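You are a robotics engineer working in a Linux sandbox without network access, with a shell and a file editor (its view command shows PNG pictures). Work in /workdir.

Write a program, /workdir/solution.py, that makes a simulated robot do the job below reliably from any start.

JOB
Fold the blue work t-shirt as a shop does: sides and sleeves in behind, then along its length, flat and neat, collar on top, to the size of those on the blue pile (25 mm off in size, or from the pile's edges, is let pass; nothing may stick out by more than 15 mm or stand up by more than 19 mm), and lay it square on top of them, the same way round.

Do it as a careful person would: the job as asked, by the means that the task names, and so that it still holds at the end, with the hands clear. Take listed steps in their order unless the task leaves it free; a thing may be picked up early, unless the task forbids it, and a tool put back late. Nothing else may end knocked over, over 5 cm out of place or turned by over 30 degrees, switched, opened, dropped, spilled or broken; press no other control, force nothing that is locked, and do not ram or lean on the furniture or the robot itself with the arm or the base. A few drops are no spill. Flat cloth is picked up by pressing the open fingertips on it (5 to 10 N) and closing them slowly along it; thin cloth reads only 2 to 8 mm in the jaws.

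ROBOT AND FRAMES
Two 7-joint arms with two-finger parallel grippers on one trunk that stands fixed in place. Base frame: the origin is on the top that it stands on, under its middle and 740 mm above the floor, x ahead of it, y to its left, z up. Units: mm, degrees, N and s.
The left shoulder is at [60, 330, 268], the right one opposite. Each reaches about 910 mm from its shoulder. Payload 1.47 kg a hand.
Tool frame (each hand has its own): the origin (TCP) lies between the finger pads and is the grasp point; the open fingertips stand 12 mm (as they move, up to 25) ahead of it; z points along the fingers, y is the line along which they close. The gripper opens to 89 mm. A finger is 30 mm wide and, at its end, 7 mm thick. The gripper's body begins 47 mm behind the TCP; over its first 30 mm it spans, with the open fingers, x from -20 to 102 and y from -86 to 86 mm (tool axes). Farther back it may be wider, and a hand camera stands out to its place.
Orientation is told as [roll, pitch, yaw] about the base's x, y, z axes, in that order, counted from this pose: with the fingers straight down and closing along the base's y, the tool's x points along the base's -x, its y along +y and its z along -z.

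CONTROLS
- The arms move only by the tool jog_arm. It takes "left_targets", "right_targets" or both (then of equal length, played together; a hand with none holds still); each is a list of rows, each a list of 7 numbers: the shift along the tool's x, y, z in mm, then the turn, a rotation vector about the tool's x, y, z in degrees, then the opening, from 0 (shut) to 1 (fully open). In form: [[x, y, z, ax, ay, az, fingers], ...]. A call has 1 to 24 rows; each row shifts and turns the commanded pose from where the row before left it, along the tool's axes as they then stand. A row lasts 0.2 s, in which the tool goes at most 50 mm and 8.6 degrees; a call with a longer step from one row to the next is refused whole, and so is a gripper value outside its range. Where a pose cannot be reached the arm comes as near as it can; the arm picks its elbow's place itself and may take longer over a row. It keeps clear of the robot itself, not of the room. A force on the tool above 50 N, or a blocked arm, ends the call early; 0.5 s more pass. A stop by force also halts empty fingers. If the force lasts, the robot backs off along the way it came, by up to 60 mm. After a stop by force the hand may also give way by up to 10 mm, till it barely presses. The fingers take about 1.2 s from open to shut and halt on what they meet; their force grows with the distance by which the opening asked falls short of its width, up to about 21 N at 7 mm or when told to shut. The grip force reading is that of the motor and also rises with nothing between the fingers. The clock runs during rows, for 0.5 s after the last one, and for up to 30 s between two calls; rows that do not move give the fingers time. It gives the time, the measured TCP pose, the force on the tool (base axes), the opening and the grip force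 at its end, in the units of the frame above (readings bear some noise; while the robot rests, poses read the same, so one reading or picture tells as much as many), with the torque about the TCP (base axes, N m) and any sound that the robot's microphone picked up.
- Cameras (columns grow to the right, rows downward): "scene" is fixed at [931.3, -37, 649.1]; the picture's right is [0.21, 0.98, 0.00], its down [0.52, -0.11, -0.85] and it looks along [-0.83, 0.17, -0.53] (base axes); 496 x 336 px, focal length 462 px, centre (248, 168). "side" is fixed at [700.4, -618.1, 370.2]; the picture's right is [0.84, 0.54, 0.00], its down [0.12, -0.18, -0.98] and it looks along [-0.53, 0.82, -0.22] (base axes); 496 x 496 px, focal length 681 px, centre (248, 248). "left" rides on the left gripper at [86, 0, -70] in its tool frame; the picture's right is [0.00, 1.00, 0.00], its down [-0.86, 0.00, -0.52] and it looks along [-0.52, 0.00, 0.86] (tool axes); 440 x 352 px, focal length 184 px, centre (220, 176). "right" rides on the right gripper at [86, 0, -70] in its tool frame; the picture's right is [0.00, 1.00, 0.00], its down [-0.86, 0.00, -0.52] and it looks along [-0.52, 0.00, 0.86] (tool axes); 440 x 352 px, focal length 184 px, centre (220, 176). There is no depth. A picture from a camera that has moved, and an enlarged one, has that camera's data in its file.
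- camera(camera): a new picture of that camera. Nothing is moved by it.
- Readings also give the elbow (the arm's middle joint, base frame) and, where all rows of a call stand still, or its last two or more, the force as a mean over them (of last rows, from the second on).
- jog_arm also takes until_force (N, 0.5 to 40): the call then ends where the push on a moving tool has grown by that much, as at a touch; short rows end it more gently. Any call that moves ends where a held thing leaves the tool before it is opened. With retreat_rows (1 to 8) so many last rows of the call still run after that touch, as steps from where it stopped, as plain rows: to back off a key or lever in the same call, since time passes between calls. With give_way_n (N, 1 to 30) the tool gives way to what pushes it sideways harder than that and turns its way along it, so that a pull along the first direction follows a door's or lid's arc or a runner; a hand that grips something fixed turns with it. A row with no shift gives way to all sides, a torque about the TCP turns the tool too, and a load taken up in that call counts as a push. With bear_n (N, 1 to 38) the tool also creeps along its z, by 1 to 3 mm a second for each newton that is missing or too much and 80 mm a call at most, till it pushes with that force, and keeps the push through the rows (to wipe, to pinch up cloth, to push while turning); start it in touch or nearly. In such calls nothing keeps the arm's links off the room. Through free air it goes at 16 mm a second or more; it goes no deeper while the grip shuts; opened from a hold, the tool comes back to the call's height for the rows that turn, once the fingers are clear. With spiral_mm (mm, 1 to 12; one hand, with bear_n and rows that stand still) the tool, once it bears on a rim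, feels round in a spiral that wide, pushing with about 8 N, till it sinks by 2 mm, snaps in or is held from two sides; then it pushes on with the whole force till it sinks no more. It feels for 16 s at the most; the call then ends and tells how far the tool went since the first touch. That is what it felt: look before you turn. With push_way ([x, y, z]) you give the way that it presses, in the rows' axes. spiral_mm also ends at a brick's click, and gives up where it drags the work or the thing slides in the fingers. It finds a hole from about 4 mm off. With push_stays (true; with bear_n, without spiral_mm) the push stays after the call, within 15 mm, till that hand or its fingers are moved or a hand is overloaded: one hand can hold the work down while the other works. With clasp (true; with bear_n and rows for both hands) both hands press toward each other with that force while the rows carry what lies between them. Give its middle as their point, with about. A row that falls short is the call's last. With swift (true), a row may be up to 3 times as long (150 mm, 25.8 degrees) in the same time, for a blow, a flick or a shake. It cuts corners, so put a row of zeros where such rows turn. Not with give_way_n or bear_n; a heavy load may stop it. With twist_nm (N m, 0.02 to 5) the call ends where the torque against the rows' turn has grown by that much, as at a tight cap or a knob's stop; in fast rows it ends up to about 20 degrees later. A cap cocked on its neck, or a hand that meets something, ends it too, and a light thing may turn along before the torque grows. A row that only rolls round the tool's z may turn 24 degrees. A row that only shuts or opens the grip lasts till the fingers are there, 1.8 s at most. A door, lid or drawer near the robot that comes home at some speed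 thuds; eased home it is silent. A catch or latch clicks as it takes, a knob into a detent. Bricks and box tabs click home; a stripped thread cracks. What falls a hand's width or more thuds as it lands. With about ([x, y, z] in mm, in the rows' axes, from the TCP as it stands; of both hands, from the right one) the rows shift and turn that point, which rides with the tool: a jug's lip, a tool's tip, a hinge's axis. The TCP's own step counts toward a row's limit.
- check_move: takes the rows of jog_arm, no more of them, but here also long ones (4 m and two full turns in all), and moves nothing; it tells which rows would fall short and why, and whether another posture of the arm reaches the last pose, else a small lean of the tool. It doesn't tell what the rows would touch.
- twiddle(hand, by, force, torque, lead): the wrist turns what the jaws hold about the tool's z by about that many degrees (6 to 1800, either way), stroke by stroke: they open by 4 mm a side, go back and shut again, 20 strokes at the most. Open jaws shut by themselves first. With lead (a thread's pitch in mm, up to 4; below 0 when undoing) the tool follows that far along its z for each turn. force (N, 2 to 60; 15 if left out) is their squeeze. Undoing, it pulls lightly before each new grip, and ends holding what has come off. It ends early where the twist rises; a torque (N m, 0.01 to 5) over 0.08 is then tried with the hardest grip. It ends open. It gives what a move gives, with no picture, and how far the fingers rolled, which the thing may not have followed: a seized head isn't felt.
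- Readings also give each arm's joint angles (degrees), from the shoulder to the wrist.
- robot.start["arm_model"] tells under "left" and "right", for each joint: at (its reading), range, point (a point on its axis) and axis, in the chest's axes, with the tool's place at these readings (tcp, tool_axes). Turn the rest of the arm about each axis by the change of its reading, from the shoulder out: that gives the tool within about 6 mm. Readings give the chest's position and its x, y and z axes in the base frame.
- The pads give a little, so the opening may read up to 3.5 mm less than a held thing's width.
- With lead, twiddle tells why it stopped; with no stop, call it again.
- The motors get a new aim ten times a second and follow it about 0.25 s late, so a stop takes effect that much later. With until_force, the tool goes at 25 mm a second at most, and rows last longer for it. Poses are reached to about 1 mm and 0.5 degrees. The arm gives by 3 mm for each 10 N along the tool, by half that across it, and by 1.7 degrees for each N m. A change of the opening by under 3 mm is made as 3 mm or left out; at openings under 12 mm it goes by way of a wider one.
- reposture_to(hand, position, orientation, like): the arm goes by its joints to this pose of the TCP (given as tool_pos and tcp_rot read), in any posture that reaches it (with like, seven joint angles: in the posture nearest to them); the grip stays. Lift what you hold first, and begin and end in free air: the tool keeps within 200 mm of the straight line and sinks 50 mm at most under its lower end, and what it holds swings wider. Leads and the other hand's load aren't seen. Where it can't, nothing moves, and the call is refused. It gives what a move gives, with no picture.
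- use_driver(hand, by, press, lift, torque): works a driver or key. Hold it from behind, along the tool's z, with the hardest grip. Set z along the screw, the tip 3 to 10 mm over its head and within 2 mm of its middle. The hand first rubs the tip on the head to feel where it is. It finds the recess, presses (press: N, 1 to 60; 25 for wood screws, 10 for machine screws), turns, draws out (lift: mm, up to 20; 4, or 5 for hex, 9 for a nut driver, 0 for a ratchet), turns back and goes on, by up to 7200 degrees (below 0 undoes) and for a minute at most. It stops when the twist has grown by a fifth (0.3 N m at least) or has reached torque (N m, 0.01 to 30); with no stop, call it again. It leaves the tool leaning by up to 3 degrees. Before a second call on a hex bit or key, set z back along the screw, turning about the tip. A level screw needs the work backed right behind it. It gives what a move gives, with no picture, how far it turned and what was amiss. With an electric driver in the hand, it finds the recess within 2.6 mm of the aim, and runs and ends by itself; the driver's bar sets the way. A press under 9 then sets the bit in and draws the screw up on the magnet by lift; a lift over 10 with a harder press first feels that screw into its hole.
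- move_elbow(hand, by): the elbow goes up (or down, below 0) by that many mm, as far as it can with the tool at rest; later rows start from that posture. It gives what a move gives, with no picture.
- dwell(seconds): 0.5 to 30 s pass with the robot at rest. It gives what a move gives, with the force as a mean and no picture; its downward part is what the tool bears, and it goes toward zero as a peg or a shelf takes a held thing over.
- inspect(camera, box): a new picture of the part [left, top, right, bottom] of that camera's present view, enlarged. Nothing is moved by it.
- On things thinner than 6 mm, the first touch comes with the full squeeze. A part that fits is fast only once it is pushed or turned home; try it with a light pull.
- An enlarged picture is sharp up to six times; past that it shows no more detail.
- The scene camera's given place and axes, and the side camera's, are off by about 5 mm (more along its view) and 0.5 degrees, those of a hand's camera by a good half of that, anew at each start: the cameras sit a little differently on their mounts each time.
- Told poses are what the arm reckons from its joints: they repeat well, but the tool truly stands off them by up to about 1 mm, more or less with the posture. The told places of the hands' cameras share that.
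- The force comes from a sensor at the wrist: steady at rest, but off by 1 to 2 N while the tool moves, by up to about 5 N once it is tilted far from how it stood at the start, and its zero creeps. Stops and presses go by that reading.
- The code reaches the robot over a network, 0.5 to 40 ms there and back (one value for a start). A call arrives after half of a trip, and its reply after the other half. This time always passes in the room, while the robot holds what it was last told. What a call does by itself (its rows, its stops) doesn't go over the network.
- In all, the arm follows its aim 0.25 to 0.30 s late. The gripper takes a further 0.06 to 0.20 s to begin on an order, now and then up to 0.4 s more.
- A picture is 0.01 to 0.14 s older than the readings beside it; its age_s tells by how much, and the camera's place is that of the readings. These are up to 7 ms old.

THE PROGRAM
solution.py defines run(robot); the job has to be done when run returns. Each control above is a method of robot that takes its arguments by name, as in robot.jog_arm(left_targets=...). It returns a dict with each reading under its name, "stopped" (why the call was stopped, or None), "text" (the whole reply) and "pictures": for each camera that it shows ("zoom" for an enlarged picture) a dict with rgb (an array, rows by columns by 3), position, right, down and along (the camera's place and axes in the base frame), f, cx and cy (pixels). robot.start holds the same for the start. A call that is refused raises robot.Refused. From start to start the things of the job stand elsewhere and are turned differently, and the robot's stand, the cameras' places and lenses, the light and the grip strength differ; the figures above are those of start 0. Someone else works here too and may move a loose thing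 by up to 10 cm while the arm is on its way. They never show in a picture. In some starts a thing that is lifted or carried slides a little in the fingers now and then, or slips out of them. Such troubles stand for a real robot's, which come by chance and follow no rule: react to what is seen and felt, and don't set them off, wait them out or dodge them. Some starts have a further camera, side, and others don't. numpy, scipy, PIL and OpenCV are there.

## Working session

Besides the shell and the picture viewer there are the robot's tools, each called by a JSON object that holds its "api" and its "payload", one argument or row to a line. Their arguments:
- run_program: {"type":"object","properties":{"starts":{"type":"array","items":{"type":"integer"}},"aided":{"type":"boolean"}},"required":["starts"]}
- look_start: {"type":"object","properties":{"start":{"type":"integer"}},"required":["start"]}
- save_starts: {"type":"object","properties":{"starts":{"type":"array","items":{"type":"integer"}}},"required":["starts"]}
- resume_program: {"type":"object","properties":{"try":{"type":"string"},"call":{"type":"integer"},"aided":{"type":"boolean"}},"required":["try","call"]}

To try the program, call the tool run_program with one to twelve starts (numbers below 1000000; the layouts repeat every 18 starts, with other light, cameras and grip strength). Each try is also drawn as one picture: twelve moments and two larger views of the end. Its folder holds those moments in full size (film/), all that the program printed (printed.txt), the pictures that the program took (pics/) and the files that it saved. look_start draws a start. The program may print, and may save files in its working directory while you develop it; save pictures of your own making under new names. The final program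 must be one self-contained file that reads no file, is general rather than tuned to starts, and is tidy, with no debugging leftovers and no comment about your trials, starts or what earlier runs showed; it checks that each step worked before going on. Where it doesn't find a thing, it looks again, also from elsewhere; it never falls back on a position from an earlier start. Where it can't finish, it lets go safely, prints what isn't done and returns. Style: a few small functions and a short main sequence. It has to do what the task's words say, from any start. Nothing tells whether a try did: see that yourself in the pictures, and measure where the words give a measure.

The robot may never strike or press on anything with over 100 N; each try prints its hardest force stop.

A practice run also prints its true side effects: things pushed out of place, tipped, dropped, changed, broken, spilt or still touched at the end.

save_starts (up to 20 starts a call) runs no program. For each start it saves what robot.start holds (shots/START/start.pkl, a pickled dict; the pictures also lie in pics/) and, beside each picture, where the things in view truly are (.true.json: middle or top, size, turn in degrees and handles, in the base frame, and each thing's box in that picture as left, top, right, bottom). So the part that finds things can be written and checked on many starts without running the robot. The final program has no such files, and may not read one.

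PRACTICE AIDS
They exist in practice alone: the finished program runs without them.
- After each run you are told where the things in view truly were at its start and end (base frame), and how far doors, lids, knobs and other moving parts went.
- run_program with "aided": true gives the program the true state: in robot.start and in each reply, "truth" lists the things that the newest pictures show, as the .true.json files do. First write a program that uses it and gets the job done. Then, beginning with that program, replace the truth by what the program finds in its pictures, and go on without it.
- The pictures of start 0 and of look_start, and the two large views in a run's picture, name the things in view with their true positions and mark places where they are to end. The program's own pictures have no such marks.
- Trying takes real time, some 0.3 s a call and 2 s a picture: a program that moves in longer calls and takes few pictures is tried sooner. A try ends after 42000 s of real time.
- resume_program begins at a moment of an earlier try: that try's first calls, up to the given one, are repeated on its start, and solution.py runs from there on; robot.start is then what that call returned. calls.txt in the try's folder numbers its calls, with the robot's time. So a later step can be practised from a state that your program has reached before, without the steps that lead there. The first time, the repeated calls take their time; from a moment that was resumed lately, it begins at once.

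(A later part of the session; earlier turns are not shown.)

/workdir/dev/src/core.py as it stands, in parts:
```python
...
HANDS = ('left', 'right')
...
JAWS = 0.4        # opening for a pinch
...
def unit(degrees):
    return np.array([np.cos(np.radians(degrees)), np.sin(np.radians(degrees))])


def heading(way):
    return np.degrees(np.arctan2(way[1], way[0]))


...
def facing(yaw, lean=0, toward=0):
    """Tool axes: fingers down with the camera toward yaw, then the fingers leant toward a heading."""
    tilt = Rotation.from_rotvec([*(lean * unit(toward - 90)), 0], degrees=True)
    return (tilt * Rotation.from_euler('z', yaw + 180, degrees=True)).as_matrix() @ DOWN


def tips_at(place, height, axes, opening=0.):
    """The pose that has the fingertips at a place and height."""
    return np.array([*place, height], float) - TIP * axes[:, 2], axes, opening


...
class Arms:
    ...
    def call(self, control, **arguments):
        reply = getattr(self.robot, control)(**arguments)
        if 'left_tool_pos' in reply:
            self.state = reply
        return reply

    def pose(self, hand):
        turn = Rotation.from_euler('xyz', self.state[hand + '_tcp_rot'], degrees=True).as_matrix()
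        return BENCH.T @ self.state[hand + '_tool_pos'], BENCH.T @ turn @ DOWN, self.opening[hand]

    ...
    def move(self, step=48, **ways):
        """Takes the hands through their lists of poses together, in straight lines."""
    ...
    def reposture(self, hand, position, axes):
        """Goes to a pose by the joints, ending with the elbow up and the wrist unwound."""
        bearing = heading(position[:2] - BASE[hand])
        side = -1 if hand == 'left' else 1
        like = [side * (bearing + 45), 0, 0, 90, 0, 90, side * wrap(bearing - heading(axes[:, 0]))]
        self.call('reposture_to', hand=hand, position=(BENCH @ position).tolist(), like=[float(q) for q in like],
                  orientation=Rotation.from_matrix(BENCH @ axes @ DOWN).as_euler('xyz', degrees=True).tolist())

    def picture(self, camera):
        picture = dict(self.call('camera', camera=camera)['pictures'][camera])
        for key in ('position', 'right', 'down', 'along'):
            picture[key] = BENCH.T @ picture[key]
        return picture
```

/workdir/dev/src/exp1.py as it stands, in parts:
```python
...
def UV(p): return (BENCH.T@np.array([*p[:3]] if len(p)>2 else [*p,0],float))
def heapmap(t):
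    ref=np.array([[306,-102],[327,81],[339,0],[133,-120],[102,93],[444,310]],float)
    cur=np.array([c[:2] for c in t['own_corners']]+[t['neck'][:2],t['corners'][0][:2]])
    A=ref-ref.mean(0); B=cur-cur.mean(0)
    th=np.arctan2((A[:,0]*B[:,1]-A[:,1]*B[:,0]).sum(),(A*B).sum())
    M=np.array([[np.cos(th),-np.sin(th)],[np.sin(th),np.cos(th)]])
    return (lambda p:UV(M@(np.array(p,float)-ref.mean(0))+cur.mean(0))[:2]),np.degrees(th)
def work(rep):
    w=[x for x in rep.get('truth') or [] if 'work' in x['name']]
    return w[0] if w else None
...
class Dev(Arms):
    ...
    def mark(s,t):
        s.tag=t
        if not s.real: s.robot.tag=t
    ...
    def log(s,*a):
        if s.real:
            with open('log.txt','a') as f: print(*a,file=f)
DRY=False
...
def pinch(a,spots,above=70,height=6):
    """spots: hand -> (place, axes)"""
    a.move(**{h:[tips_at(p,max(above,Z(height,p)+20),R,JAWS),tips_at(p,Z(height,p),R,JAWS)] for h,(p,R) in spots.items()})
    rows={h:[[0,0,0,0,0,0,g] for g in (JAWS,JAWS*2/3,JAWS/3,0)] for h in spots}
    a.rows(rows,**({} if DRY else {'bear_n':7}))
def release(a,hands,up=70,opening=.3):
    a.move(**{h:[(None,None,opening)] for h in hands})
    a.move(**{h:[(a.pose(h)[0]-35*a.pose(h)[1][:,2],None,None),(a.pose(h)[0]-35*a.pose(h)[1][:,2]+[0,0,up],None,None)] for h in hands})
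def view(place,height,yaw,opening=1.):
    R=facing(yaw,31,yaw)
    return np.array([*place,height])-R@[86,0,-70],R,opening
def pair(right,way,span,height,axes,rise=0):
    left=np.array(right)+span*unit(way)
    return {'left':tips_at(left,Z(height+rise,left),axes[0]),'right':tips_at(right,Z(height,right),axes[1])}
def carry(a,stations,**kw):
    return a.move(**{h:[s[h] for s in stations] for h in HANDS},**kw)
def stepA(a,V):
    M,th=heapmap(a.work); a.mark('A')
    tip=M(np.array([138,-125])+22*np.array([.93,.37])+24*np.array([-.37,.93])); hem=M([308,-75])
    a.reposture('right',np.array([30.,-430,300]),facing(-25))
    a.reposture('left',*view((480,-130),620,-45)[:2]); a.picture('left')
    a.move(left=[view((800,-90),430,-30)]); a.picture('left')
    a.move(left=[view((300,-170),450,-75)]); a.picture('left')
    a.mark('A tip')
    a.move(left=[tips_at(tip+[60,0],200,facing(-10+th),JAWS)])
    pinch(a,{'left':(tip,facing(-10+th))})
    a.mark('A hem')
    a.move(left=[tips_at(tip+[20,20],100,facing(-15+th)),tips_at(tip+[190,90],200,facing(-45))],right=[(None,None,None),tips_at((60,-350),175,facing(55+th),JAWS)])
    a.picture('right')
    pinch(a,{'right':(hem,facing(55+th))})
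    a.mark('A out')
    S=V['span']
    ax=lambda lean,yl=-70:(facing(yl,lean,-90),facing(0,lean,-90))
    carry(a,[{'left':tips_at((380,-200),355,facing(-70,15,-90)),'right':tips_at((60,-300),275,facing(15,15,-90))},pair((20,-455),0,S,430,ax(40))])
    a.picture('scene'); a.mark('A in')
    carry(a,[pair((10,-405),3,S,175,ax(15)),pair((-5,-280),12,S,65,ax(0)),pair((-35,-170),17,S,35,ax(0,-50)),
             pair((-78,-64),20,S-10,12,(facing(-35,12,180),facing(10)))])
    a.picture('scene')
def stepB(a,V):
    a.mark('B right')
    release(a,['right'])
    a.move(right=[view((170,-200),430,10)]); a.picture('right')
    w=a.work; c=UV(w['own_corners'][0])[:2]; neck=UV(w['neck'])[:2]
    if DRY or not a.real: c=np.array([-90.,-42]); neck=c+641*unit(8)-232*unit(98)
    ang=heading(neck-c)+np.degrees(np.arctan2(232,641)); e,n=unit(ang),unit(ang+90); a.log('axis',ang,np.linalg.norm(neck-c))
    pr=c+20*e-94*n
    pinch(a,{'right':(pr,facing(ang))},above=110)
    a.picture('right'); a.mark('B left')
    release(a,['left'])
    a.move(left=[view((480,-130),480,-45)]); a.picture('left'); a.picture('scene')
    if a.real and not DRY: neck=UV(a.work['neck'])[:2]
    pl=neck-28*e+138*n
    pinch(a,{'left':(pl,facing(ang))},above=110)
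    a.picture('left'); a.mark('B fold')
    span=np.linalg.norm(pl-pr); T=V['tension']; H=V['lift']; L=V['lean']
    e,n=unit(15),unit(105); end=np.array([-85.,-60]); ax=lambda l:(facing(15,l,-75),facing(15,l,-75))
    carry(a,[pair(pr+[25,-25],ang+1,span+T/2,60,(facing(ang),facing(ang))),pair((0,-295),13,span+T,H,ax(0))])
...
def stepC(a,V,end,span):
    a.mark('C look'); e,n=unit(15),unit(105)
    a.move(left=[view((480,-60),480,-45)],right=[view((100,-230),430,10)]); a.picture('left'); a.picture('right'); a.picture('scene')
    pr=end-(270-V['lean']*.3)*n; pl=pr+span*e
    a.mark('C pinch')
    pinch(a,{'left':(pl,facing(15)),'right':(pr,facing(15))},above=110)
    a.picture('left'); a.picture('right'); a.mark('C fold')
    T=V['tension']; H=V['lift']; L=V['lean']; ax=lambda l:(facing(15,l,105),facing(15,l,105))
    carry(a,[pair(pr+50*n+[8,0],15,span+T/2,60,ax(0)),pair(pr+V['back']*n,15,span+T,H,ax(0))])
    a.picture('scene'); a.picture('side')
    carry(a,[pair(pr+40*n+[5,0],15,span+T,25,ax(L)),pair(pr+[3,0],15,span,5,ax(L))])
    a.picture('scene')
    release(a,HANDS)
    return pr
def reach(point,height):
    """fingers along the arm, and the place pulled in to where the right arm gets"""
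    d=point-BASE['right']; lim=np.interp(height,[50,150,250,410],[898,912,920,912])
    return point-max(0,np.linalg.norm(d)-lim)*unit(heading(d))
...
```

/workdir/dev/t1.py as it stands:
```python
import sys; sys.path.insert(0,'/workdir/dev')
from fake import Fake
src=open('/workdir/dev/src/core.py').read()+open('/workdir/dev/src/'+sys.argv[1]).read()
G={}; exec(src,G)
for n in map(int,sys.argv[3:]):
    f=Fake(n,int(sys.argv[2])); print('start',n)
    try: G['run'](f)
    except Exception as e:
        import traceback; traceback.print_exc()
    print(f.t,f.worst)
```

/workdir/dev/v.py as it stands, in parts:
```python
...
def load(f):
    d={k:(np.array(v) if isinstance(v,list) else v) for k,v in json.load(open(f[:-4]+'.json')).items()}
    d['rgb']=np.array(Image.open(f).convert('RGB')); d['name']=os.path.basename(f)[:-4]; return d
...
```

View /workdir/dev/o.png

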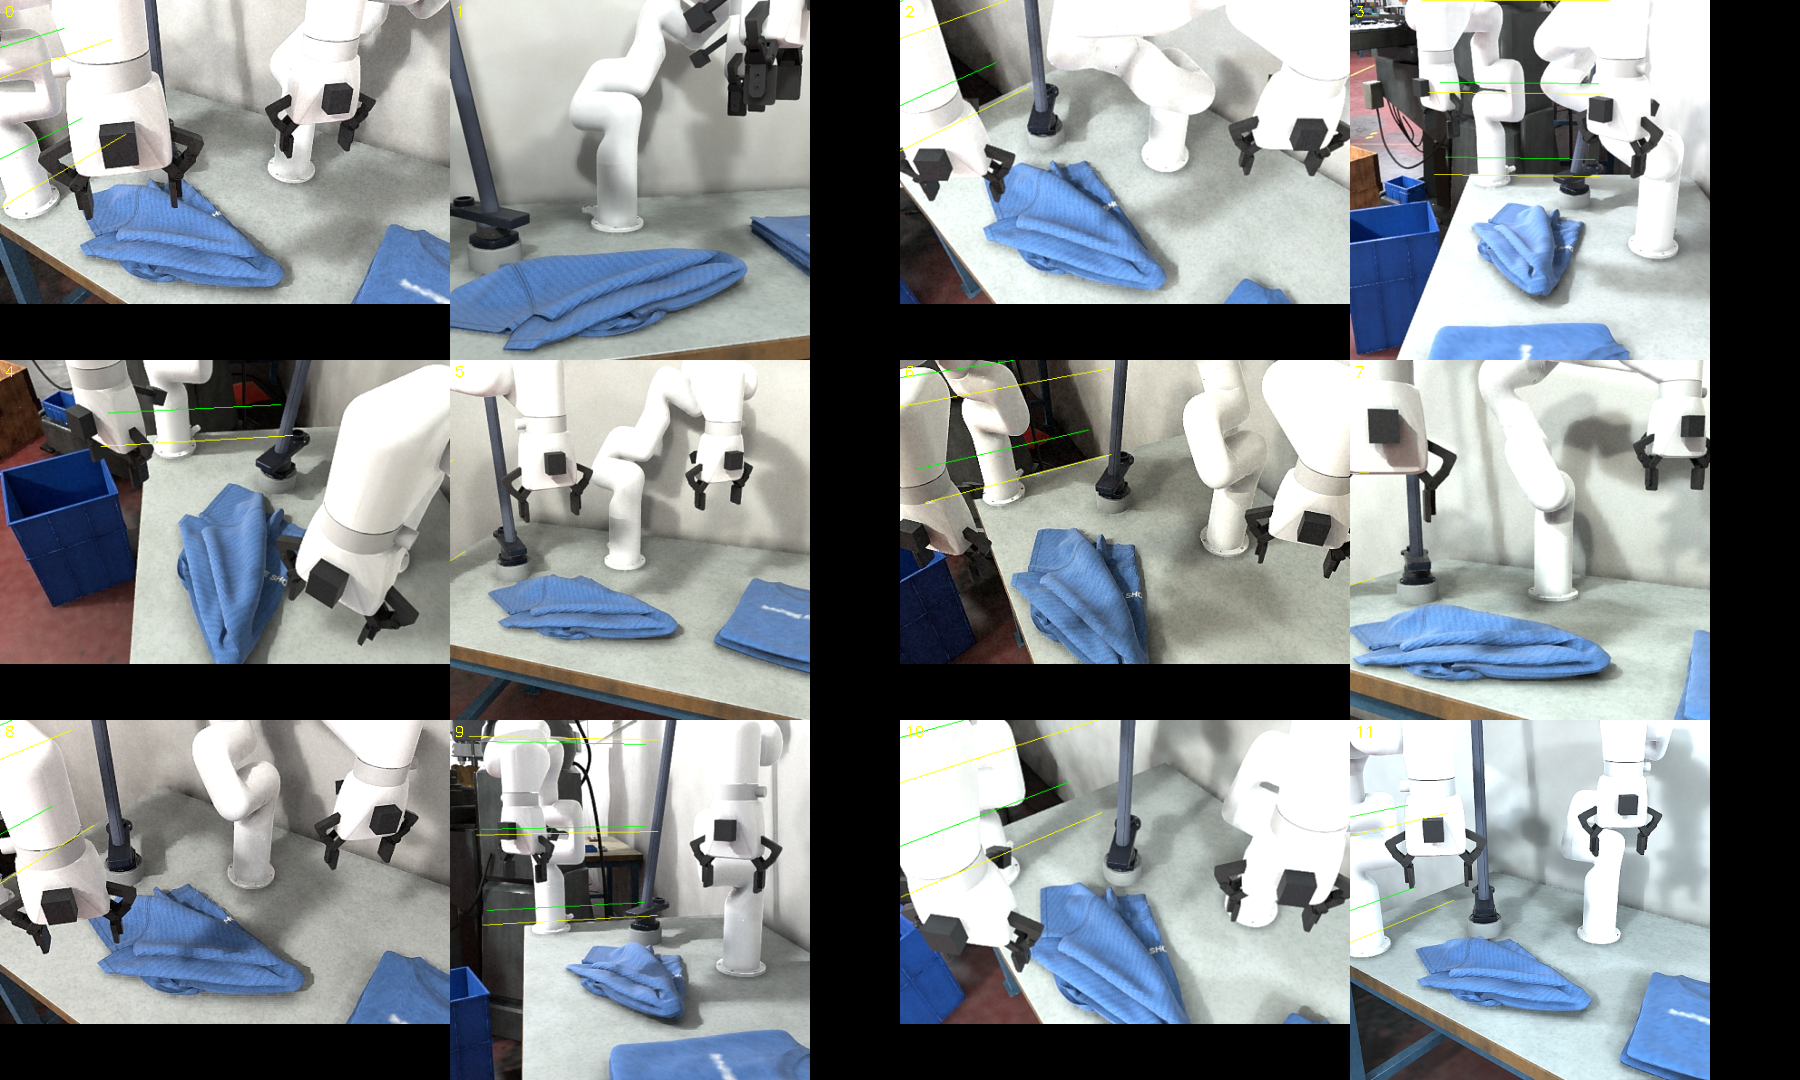

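```bash
cd /workdir/dev; python3 - <<'E'
s=open('src/core.py').read()
s=s.replace("    def picture(self","""    def raise_elbow(self, hand):
        self.call('move_elbow', hand=hand, by=400)

    def picture(self""")
open('src/core.py','w').write(s)
s=open('src/exp1.py').read()
a=s.index("def stepA"); b=s.index("def reach(")
s=s[:a]+'''def stepA(a,V):
    M,th=heapmap(a.work); a.mark('A')
    tip=M(np.array([138,-125])+22*np.array([.93,.37])+24*np.array([-.37,.93])); hem=M([308,-75])
    a.reposture('left',*view((790,-90),450,-29)[:2]); a.picture('left')
    a.reposture('right',*view((280,-170),520,10)[:2]); a.picture('right')
    a.mark('A tip')
    a.move(right=[tips_at((60,-450),275,facing(-10),JAWS)])
    a.reposture('left',*tips_at(tip+[20,0],200,facing(-10+th))[:2])
    pinch(a,{'left':(tip,facing(-10+th))})
    a.mark('A hem')
    a.move(left=[tips_at(tip+[20,20],100,facing(-25+th)),tips_at(tip+[220,40],200,facing(-85))],right=[(None,None,None),tips_at((60,-350),175,facing(55+th),JAWS)])
    a.picture('right')
    pinch(a,{'right':(hem,facing(55+th))})
    a.mark('A out')
    S=V['span']
    ax=lambda lean,yl=-66,yr=0:(facing(yl,lean,-90),facing(yr,lean,-90))
    carry(a,[{'left':tips_at((380,-240),355,facing(-77,15,-90)),'right':tips_at((60,-320),275,facing(15,15,-90))},pair((30,-455),0,S,430,ax(40,-66,-20))])
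    a.raise_elbow('left'); a.raise_elbow('right')
    a.picture('scene'); a.mark('A in')
    carry(a,[pair((25,-405),3,S,175,ax(15,-62,-25)),pair((10,-280),11,S,65,ax(0,-52,0)),pair((-15,-170),16,S,35,ax(0,-35,30)),
             pair((-68,-68),19,S-10,12,(facing(-20,8,180),facing(50)))])
    a.picture('scene')
def stepB(a,V):
    a.mark('B right')
    release(a,['right'])
    a.move(right=[view((170,-200),430,15)]); a.picture('right'); a.raise_elbow('right')
    w=a.work; c=UV(w['own_corners'][0])[:2]; neck=UV(w['neck'])[:2]
    if DRY or not a.real: c=np.array([-80.,-45]); neck=c+641*unit(7)-232*unit(97)
    ang=heading(neck-c)+np.degrees(np.arctan2(232,641)); e,n=unit(ang),unit(ang+90); a.log('axis',ang,np.linalg.norm(neck-c))
    pr=c+20*e-94*n
    pinch(a,{'right':(pr,facing(ang))},above=110)
    a.picture('right'); a.mark('B left')
    release(a,['left'])
    a.move(left=[view((560,-120),430,-40)]); a.picture('left'); a.picture('scene'); a.raise_elbow('left')
    if a.real and not DRY: neck=UV(a.work['neck'])[:2]
    pl=neck-28*e+138*n
    pinch(a,{'left':(pl,facing(ang))},above=110)
    a.picture('left'); a.mark('B fold')
    span=np.linalg.norm(pl-pr); T=V['tension']; H=V['lift']; L=V['lean']
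    e,n=unit(15),unit(105); end=np.array([-80.,-66]); ax=lambda l,yr=15:(facing(15,l,-75),facing(yr,l,-75))
    carry(a,[pair(pr+[25,-25],ang+1,span+T/2,60,(facing(ang),facing(ang))),pair((15,-295),13,span+T,H,ax(0))])
    a.raise_elbow('left'); a.raise_elbow('right')
    a.picture('scene'); a.picture('side')
    carry(a,[pair((-10,-215),15,span+T,150,ax(0)),pair(end-45*n+[4,0],15,span+T,25,ax(L)),pair(end,15,span,5,ax(L))])
    a.picture('scene')
    release(a,HANDS)
    return end,span
def stepC(a,V,end,span):
    a.mark('C look'); e,n=unit(15),unit(105)
    a.move(left=[view((580,-60),430,-30)],right=[view((150,-230),430,10)]); a.picture('left'); a.picture('right'); a.picture('scene')
    a.raise_elbow('left'); a.raise_elbow('right')
    pr=end-(270-V['lean']*.3)*n; pl=pr+span*e
    a.mark('C pinch')
    pinch(a,{'left':(pl,facing(15)),'right':(pr,facing(15))},above=110)
    a.picture('left'); a.picture('right'); a.mark('C fold')
    T=V['tension']; H=V['lift']; L=V['lean']; ax=lambda l:(facing(15,l,105),facing(15,l,105))
    carry(a,[pair(pr+50*n+[8,0],15,span+T/2,60,ax(0)),pair(pr+V['back']*n,15,span+T,H,ax(0))])
    a.picture('scene'); a.picture('side')
    carry(a,[pair(pr+40*n+[5,0],15,span+T,25,ax(L)),pair(pr+[3,0],15,span,5,ax(L))])
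    a.picture('scene')
    release(a,HANDS)
    return pr
'''+s[b:]
s=s.replace("""    a.move(left=[view((480,-60),480,-45)],right=[view((100,-230),430,10)]); a.picture('left'); a.picture('right'); a.picture('scene')
    t=a.top""","""    a.move(left=[view((580,-60),430,-30)],right=[view((150,-230),430,10)]); a.picture('left'); a.picture('right'); a.picture('scene')
    a.raise_elbow('left'); a.raise_elbow('right')
    t=a.top""")
open('src/exp1.py','w').write(s)
E
python3 t1.py exp1.py 2 2
```

```text
start 2
  1   4.0 A          l[757, -72, 346] q[-16, -9, 0, 119, 0, 38, -1] r[321, -335, 331] q[27, 7, 13, 92, -2, 81, -140]
  3   8.0 A          l[757, -72, 346] q[-16, -9, 0, 119, 0, 38, -1] r[243, -177, 416] q[58, -29, 1, 125, -2, 53, 4]
  5  10.1 A tip      l[757, -72, 346] q[-16, -9, 0, 119, 0, 38, -1] r[60, -450, 300] q[41, -38, -23, 135, -14, 81, -10]
  6  14.1 A tip      l[59, -173, 225] q[76, -8, 0, 127, 0, 62, 111] r[60, -450, 300] q[41, -38, -23, 135, -14, 81, -10]
  7  15.6 A tip      l[39, -172, 31] q[77, 14, 1, 137, -1, 29, 113] r[60, -450, 300] q[41, -38, -23, 135, -14, 81, -10]
  8  19.2 A tip      l[39, -172, 31] q[77, 14, 1, 137, -1, 29, 113] r[60, -450, 300] q[41, -38, -23, 135, -14, 81, -10]
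  9  21.9 A hem      l[259, -132, 225] q[70, -31, -20, 144, -11, 65, 18] r[60, -350, 200] q[59, -47, -27, 156, -21, 69, -52] !back -5 up
 11  23.6 A hem      l[259, -132, 225] q[70, -31, -20, 144, -11, 65, 18] r[165, -271, 31] q[78, 4, -32, 153, 5, 24, -58]
 12  27.2 A hem      l[259, -132, 225] q[70, -31, -20, 144, -11, 65, 18] r[165, -271, 31] q[78, 4, -32, 153, 5, 24, -58]
 13  30.3 A out      l[565, -439, 449] q[48, 25, -48, 70, 47, 63, -23] r[30, -439, 449] q[47, -48, -1, 129, -41, 98, 15] !back -15 up
 14  32.0 A out      l[565, -439, 450] q[20, 19, -6, 72, 26, 56, -15] r[30, -439, 449] q[47, -48, -1, 129, -41, 98, 15] !back -12 up
 15  33.0 A out      l[565, -439, 450] q[20, 19, -6, 72, 26, 56, -15] r[30, -439, 449] q[50, -48, -2, 129, -42, 99, 16] !back -12 up
 17  37.3 A in       l[432, 103, 37] q[-1, -33, -27, 180, -18, 39, 17] r[-68, -68, 37] q[118, -20, -18, 174, -15, 26, 19] !back -39 up !pole -16 r cam !lim 0 r J4
 19  38.0 B right    l[432, 103, 37] q[-1, -33, -27, 180, -18, 39, 17] r[-68, -68, 37] q[118, -20, -18, 174, -15, 26, 19] !pole -16 r cam !lim 1 l J4
 20  39.1 B right    l[432, 103, 37] q[-1, -33, -27, 180, -18, 39, 17] r[-68, -68, 142] q[118, -44, -14, 167, -12, 57, 19] !pole -16 r cam !lim 1 l J4
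 21  41.0 B right    l[432, 103, 37] q[-1, -33, -27, 180, -18, 39, 17] r[134, -210, 326] q[89, -61, -24, 153, -32, 57, 22] !lim 1 l J4
 23  42.6 B right    l[432, 103, 37] q[-1, -33, -27, 180, -18, 39, 17] r[134, -210, 325] q[55, -55, 0, 155, 4, 50, -7] !back -34 up !lim 1 l J4
 24  44.9 B right    l[432, 103, 37] q[-1, -33, -27, 180, -18, 39, 17] r[-49, -136, 31] q[66, -34, 41, 181, 42, 33, 13] !back -50 up !self 4 r wri-sho !lim 0 r J4
 25  48.5 B right    l[432, 103, 37] q[-1, -33, -27, 180, -18, 39, 17] r[-49, -136, 31] q[66, -34, 41, 181, 42, 33, 13] !self 4 r wri-sho !lim 0 r J4
 27  49.2 B left     l[432, 103, 37] q[-1, -33, -27, 180, -18, 39, 17] r[-49, -136, 31] q[66, -34, 41, 181, 42, 33, 13] !self 4 r wri-sho !lim 0 r J4
 28  50.3 B left     l[437, 103, 141] q[-1, -55, -20, 170, -13, 71, 18] r[-49, -136, 31] q[66, -34, 41, 181, 42, 33, 13] !wall -1 elb !self 4 r wri-sho !lim 0 r J4
 29  52.0 B left     l[531, -96, 326] q[13, -42, -6, 148, -15, 44, 20] r[-49, -136, 31] q[66, -34, 41, 181, 42, 33, 13] !wall -9 elb !self 4 r wri-sho !lim 0 r J4
 32  53.1 B left     l[531, -96, 325] q[6, -42, -1, 148, -9, 43, 15] r[-49, -136, 31] q[66, -34, 41, 181, 42, 33, 13] !wall 20 up !self 4 r wri-sho !lim 0 r J4
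 33  55.6 B left     l[540, -64, 31] q[-5, 5, 4, 150, -1, 25, 51] r[-49, -136, 31] q[66, -34, 41, 181, 42, 33, 13] !self 4 r wri-sho !lim 0 r J4
 34  59.2 B left     l[540, -64, 31] q[-5, 5, 4, 150, -1, 25, 51] r[-49, -136, 31] q[66, -34, 41, 181, 42, 33, 13] !self 4 r wri-sho !lim 0 r J4
 36  61.1 B fold     l[610, -158, 270] q[-4, 1, 5, 109, 0, 70, 61] r[15, -295, 270] q[38, -57, 1, 152, 1, 85, -22] !back -57 up !self 11 r wri-sho !lim 1 r J4
 37  62.1 B fold     l[610, -158, 270] q[-4, 1, 5, 109, 0, 70, 61] r[15, -295, 270] q[38, -57, 1, 152, 1, 85, -22] !back -40 up
 38  63.2 B fold     l[610, -158, 270] q[-4, 1, 5, 109, 0, 70, 61] r[15, -295, 270] q[40, -57, 0, 152, 0, 85, -20] !back -41 up
 41  65.5 B fold     l[490, 98, 27] q[-2, -23, -28, 181, 58, 13, -26] r[-83, -56, 28] q[33, -27, 93, 156, 20, 48, 44] !back -58 up !self -3 l wri-sho !pole -24 r cam !lim 0 l J4
 43  66.2 B fold     l[490, 98, 27] q[-2, -23, -28, 181, 58, 13, -26] r[-83, -56, 28] q[33, -27, 93, 156, 20, 48, 44] !self -3 l wri-sho !pole -24 r cam !lim 0 l J4
 44  67.3 B fold     l[486, 112, 129] q[-66, -61, 23, 178, 50, 68, -16] r[-87, -42, 129] q[54, -36, 65, 149, 17, 70, 40] !self 1 l wri-sho !pole -27 r cam !lim 0 l J4
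 45  69.4 C look     l[547, -41, 326] q[-55, -65, 37, 148, 46, 62, -25] r[113, -237, 326] q[51, -62, 0, 157, 2, 54, -5] !back -61 up !pole -4 l elb
 49  71.3 C look     l[547, -41, 325] q[0, -48, 0, 151, -10, 47, 19] r[113, -237, 326] q[51, -62, 0, 157, 2, 54, -5] !back -53 up !pole 3 l fore
 50  72.3 C look     l[547, -41, 325] q[0, -48, 0, 151, -10, 47, 19] r[113, -237, 326] q[51, -62, 0, 157, 2, 54, -5] !back -53 up
 51  74.8 C pinch    l[560, -166, 31] q[-6, 18, 12, 132, -7, 31, 71] r[-12, -320, 31] q[70, -56, -68, 181, -69, 55, 11] !back -65 up !self -17 r wri-sho !lim 0 r J4
 52  78.4 C pinch    l[560, -166, 31] q[-6, 18, 12, 132, -7, 31, 71] r[-12, -320, 31] q[70, -56, -68, 181, -69, 55, 11] !back -15 up !self -17 r wri-sho !lim 0 r J4
 55  80.5 C fold     l[520, 56, 270] q[-17, -40, 1, 144, 0, 76, 43] r[-70, -102, 270] q[123, -58, -15, 152, -13, 86, 56] !back -35 up !self -16 r wri-sho !lim 0 r J4
 58  82.8 C fold     l[566, -176, 28] q[-4, 35, 17, 103, -18, 68, 82] r[-7, -330, 28] q[80, -83, -94, 164, -66, 81, 0] !back -39 up !self 11 r wri-sho !lim 5 r J4
 60  83.5 C fold     l[566, -176, 28] q[-4, 35, 17, 103, -18, 68, 82] r[-7, -330, 28] q[80, -83, -94, 164, -66, 81, 0] !back -33 up
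 61  84.6 C fold     l[570, -190, 129] q[-4, 28, 18, 96, -15, 82, 80] r[-3, -344, 129] q[81, -85, -71, 158, -45, 92, 1] !back -35 up
 62  86.7 D look     l[547, -41, 326] q[-2, -48, 1, 151, -9, 47, 18] r[113, -237, 326] q[97, -72, -27, 154, -42, 69, 32] !back -30 up
 66  87.7 D look     l[547, -41, 326] q[0, -48, -1, 151, -11, 47, 20] r[113, -237, 326] q[97, -72, -27, 154, -42, 69, 32] !wall 29 up
 67  89.5 D look     l[547, -41, 326] q[0, -48, -1, 151, -11, 47, 20] r[113, -237, 325] q[53, -62, -1, 157, 0, 54, -3] !wall 29 up !back -52 up
 68  92.2 D pinch    l[417, -260, 225] q[21, 1, 7, 117, 0, 63, -2] r[86, -62, 225] q[31, -34, 45, 139, 25, 68, 91] !back -49 up
 69  93.9 D pinch    l[267, -230, 31] q[30, 13, 15, 139, -7, 28, 21] r[206, -2, 31] q[32, 32, 48, 124, -37, 40, 136] !arms 3 Lwri-Rwri
 70  97.5 D pinch    l[267, -230, 31] q[30, 13, 15, 139, -7, 28, 21] r[206, -2, 31] q[32, 32, 48, 124, -37, 40, 136] !arms 3 Lwri-Rwri
 73 100.4 D lift     l[557, -211, 435] q[12, -2, 0, 87, -5, 86, 33] r[330, -106, 433] q[1, 6, 75, 88, -27, 77, 58] !arms 10 Lwri-Rwri
 76 102.9 D over     l[889, 71, 438] q[-13, 13, -23, 76, 0, 67, 13] r[633, 54, 419] q[52, 71, 58, 28, -87, 15, 54]
 80 106.0 D drape    l[902, -277, 70] q[10, 62, -24, 64, -9, 33, 56] r[651, -284, 64] q[24, 78, 33, 50, -101, 9, 65] !arms 34 Lwri-Rcam
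 84 106.7 D off      l[902, -277, 70] q[10, 62, -24, 64, -9, 33, 56] r[651, -284, 64] q[24, 78, 33, 50, -101, 9, 65] !arms 34 Lwri-Rcam
 85 107.8 D off      l[882, -277, 169] q[13, 50, -25, 69, -10, 40, 54] r[622, -284, 153] q[20, 59, 31, 69, -98, 9, 69]
 86 109.7 D off      l[752, -96, 326] q[7, -7, -21, 120, -5, 35, 5] r[317, -330, 272] q[-74, 27, 117, 132, -38, 35, 20]
 90 111.6 D off      l[752, -96, 326] q[7, -7, -21, 120, -5, 35, 5] r[489, -115, 79] q[36, 43, 25, 97, -86, 19, 82]
111.56687344456779 {'wall': (-9, 'elb', 'B left'), 'back': (-65, 'up', 'C pinch'), 'self': (-17, 'r wri-sho', 'C pinch'), 'pole': (-27, 'r cam', 'B fold'), 'lim': (0, 'r J4', 'A in'), 'short': (0, 'right', 'D off'), 'arms': (3, 'Lwri-Rwri', 'D pinch')}
```

```bash
cd /workdir/dev; cat > src/probe.py <<'E'
def chk(a,h,way):
    p0,R0,_=a.pose(h); rs=[]
    for p,R,g in way:
        rs.append([float(x) for x in (*(R0.T@(p-p0)),*Rotation.from_matrix(R0.T@R).as_rotvec(degrees=True),g)]); p0,R0=p,R
    return a.robot.check_move(**{h+'_targets':rs})
def run(robot):
    a=Dev(robot)
    a.reposture('left',*view((790,-90),450,-29)[:2])
    a.reposture('right',*tips_at((20,-200),150,facing(15))[:2]); a.move(right=[(None,None,0)])
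    r=chk(a,'right',[tips_at((-50,-v),5,facing(15)) for v in range(140,20,-10)]); print({k:v for k,v in r.items() if k not in('pictures','truth')})
    out=[]
    for g in (0,.3):
      for yaw in (15,0,-15,40):
        for lean in (0,20):
            for u in (-90,-70,-50,-30,-10,20):
                R=facing(yaw,lean,-75)
                r=chk(a,'right',[tips_at((u+10,-150),40,R,g)]+[tips_at((u,-v),5,R,g) for v in range(130,20,-5)]); out.append((('pole',g,yaw,lean,u),r['text']))
    for v in (-325,-276,-140):
        for z in (3,100,245):
            for lean in (0,10):
                R=facing(15,lean,195)
                r=chk(a,'right',[tips_at((60,v),z,R,.4)]+[tips_at((u,v),z,R,.4) for u in range(30,-85,-5)]); out.append((('base',v,z,lean),r['text']))
    pickle.dump(out,open('out.pkl','wb'))
    a.move(right=[tips_at((20,-200),150,facing(-60))]); a.raise_elbow('right'); print(a.state['text'][:400]); a.raise_elbow('right')
    a.call('move_elbow',hand='right',by=-60); a.raise_elbow('right')
    a.move(left=[tips_at((600,200),60,facing(0),.4)],right=[tips_at((-60,-380),200,facing(-40),.4)])
    a.move(left=[tips_at((560,250),60,facing(0),.4)],right=[tips_at((20,-320),60,facing(0),.4)])
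    global DRY
    pinch(a,{'left':((560,250),facing(0)),'right':((20,-320),facing(0))}); print(a.state['text'][:600])
    release(a,HANDS)
import pickle
E
cat src/core.py src/exp1.py src/probe.py > ../solution.py
```

```text
(no output)
```

{"api": "run_program", "payload": {
  "starts": [13],
  "aided": true
}}

```text
start 13: the program ran to its end; ended at 29 s after 129 calls; force stops 0; side effects: none; picture: runs/009_start13/film.png
truly, at the start (base frame, mm): blue work t-shirt middle [286.0, 141.0, 17.0], its own corners (two of the hem, then the upper outer ends) [[286.0, -64.0, 2.0], [311.0, 118.0, 6.0], [321.0, 37.0, 1.0], [113.0, -78.0, 3.0]], the middle of its top edge [85.0, 135.0, 6.0], 29% lying open; folded blue t-shirt middle [594.0, 529.0, 29.0], turned 43.0 degrees; folded blue t-shirt middle [589.0, 532.0, 9.0], turned 41.0 degrees
truly, at the end (base frame, mm): blue work t-shirt middle [286.0, 141.0, 17.0], its own corners (two of the hem, then the upper outer ends) [[286.0, -64.0, 2.0], [311.0, 118.0, 6.0], [321.0, 37.0, 1.0], [113.0, -78.0, 3.0]], the middle of its top edge [85.0, 135.0, 6.0], 29% lying open; folded blue t-shirt middle [594.0, 529.0, 29.0], turned 43.0 degrees; folded blue t-shirt middle [589.0, 532.0, 9.0], turned 41.0 degrees
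{'stopped': None, 'text': "right hand would fall short: row 11, 12 (row 11: the arm would meet the robot's body; short by 12.0 mm and 0.0 degrees; no clear posture reaches the last pose from here)", 'right hand would fall short': "row 11, 12 (row 11: the arm would meet the robot's body; short by 12.0 mm and 0.0 degrees; no clear posture reaches the last pose from here)"}
time: 13.9
left_tool_pos: [586.3, 484.3, 345.7]
left_tcp_rot: [0.2, 30.9, -163.7]
left_wrist_force: [-0.1, -1.3, -0.7]
left_wrist_torque: [0.2, -0.05, 0.12]
left_gripper_width: 88.8
left_grasp_force: 0.1
left_joint angles: [-65.2, -12.4, 45.4, 118.6, 15.6, 39.9, -11.1]
left_elbow: [83.0, 290.0, 562.0]
right_tool_pos: [155.7, -127.6, 175.0]
right_tcp_rot: [-0.2, 0.4, 165.2]
right_wrist_force: [-0.1
time: 25.6
left_tool_pos: [219.6, 573.3, 24.2]
left_tcp_rot: [-0.1, 0.0, -135.0]
left_wrist_force: [-1.0, -2.2, 6.5]
left_mean force: [-0.02, -0.45, 1.5]
left_wrist_torque: [-0.07, 0.02, 0.01]
left_gripper_width: 0.0
left_grasp_force: 22.6
left_joint angles: [-81.3, -6.3, 26.7, 165.2, 7.7, 20.7, -17.1]
left_elbow: [85.2, 341.0, 564.0]
right_tool_pos: [241.5, -211.4, 24.5]
right_tcp_rot: [0.2, 0.0, -134.7]
right_wrist_force: [-2.4, -1.5, 7.8]
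right_mean force: [-0.54, 0.06, 1.93]
right_wrist_torque: [-0.07, 0.07, -0.01]
right_gripper_width: 0.0
right_grasp_force: 20.3
right_joint angles: [61.2,
```

```bash
cd /workdir; cat runs/009_start13/log.txt; python3 - <<'E'
import pickle,re
out=pickle.load(open('runs/009_start13/out.pkl','rb'))
from collections import defaultdict
T=defaultdict(list)
for k,t in out:
    m=re.search(r'row (\d+)',t); r=int(m.group(1)) if m else None
    why=re.search(r'\(row \d+: ([^;]*);',t); why=why.group(1)[-14:] if why else ''
    if k[0]=='pole': T[k[1:4]].append((k[4],None if r is None else -(130-5*(r-3))))
    else: print(k,'last ok u',None if r is None else 30-5*(r-3),why)
for k,v in T.items(): print(k,v)
E
```

```text
('base', -325, 3, 0) last ok u -15 e robot's body
('base', -325, 3, 10) last ok u -55 e robot's body
('base', -325, 100, 0) last ok u None 
('base', -325, 100, 10) last ok u None 
('base', -325, 245, 0) last ok u None 
('base', -325, 245, 10) last ok u None 
('base', -276, 3, 0) last ok u -5 e robot's body
('base', -276, 3, 10) last ok u -55 e robot's body
('base', -276, 100, 0) last ok u -60 e robot's body
('base', -276, 100, 10) last ok u None 
('base', -276, 245, 0) last ok u None 
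('base', -276, 245, 10) last ok u None 
('base', -140, 3, 0) last ok u -50 e robot's body
('base', -140, 3, 10) last ok u None 
('base', -140, 100, 0) last ok u None 
('base', -140, 100, 10) last ok u None 
('base', -140, 245, 0) last ok u None 
('base', -140, 245, 10) last ok u None 
(0, 15, 0) [(-90, -65), (-70, -55), (-50, -50), (-30, -80), (-10, -85), (20, -85)]
(0, 15, 20) [(-90, -105), (-70, -100), (-50, -95), (-30, -115), (-10, -120), (20, -125)]
(0, 0, 0) [(-90, -45), (-70, -30), (-50, -70), (-30, -80), (-10, -85), (20, -85)]
(0, 0, 20) [(-90, -75), (-70, -75), (-50, -95), (-30, -115), (-10, -120), (20, -125)]
(0, -15, 0) [(-90, None), (-70, -40), (-50, -70), (-30, -80), (-10, -85), (20, -80)]
(0, -15, 20) [(-90, -45), (-70, -45), (-50, -105), (-30, -115), (-10, -120), (20, -120)]
(0, 40, 0) [(-90, -90), (-70, -105), (-50, -90), (-30, -70), (-10, -80), (20, -85)]
(0, 40, 20) [(-90, -135), (-70, -135), (-50, -135), (-30, -125), (-10, -120), (20, -125)]
(0.3, 15, 0) [(-90, -65), (-70, -55), (-50, -50), (-30, -80), (-10, -85), (20, -85)]
(0.3, 15, 20) [(-90, -105), (-70, -100), (-50, -95), (-30, -115), (-10, -120), (20, -125)]
(0.3, 0, 0) [(-90, -45), (-70, -30), (-50, -70), (-30, -80), (-10, -85), (20, -85)]
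(0.3, 0, 20) [(-90, -75), (-70, -75), (-50, -95), (-30, -115), (-10, -120), (20, -125)]
(0.3, -15, 0) [(-90, None), (-70, -40), (-50, -70), (-30, -80), (-10, -85), (20, -80)]
(0.3, -15, 20) [(-90, -45), (-70, -45), (-50, -105), (-30, -115), (-10, -120), (20, -120)]
(0.3, 40, 0) [(-90, -90), (-70, -105), (-50, -90), (-30, -70), (-10, -80), (20, -85)]
(0.3, 40, 20) [(-90, -135), (-70, -135), (-50, -135), (-30, -125), (-10, -120), (20, -125)]cat: runs/009_start13/log.txt: No such file or directory
```

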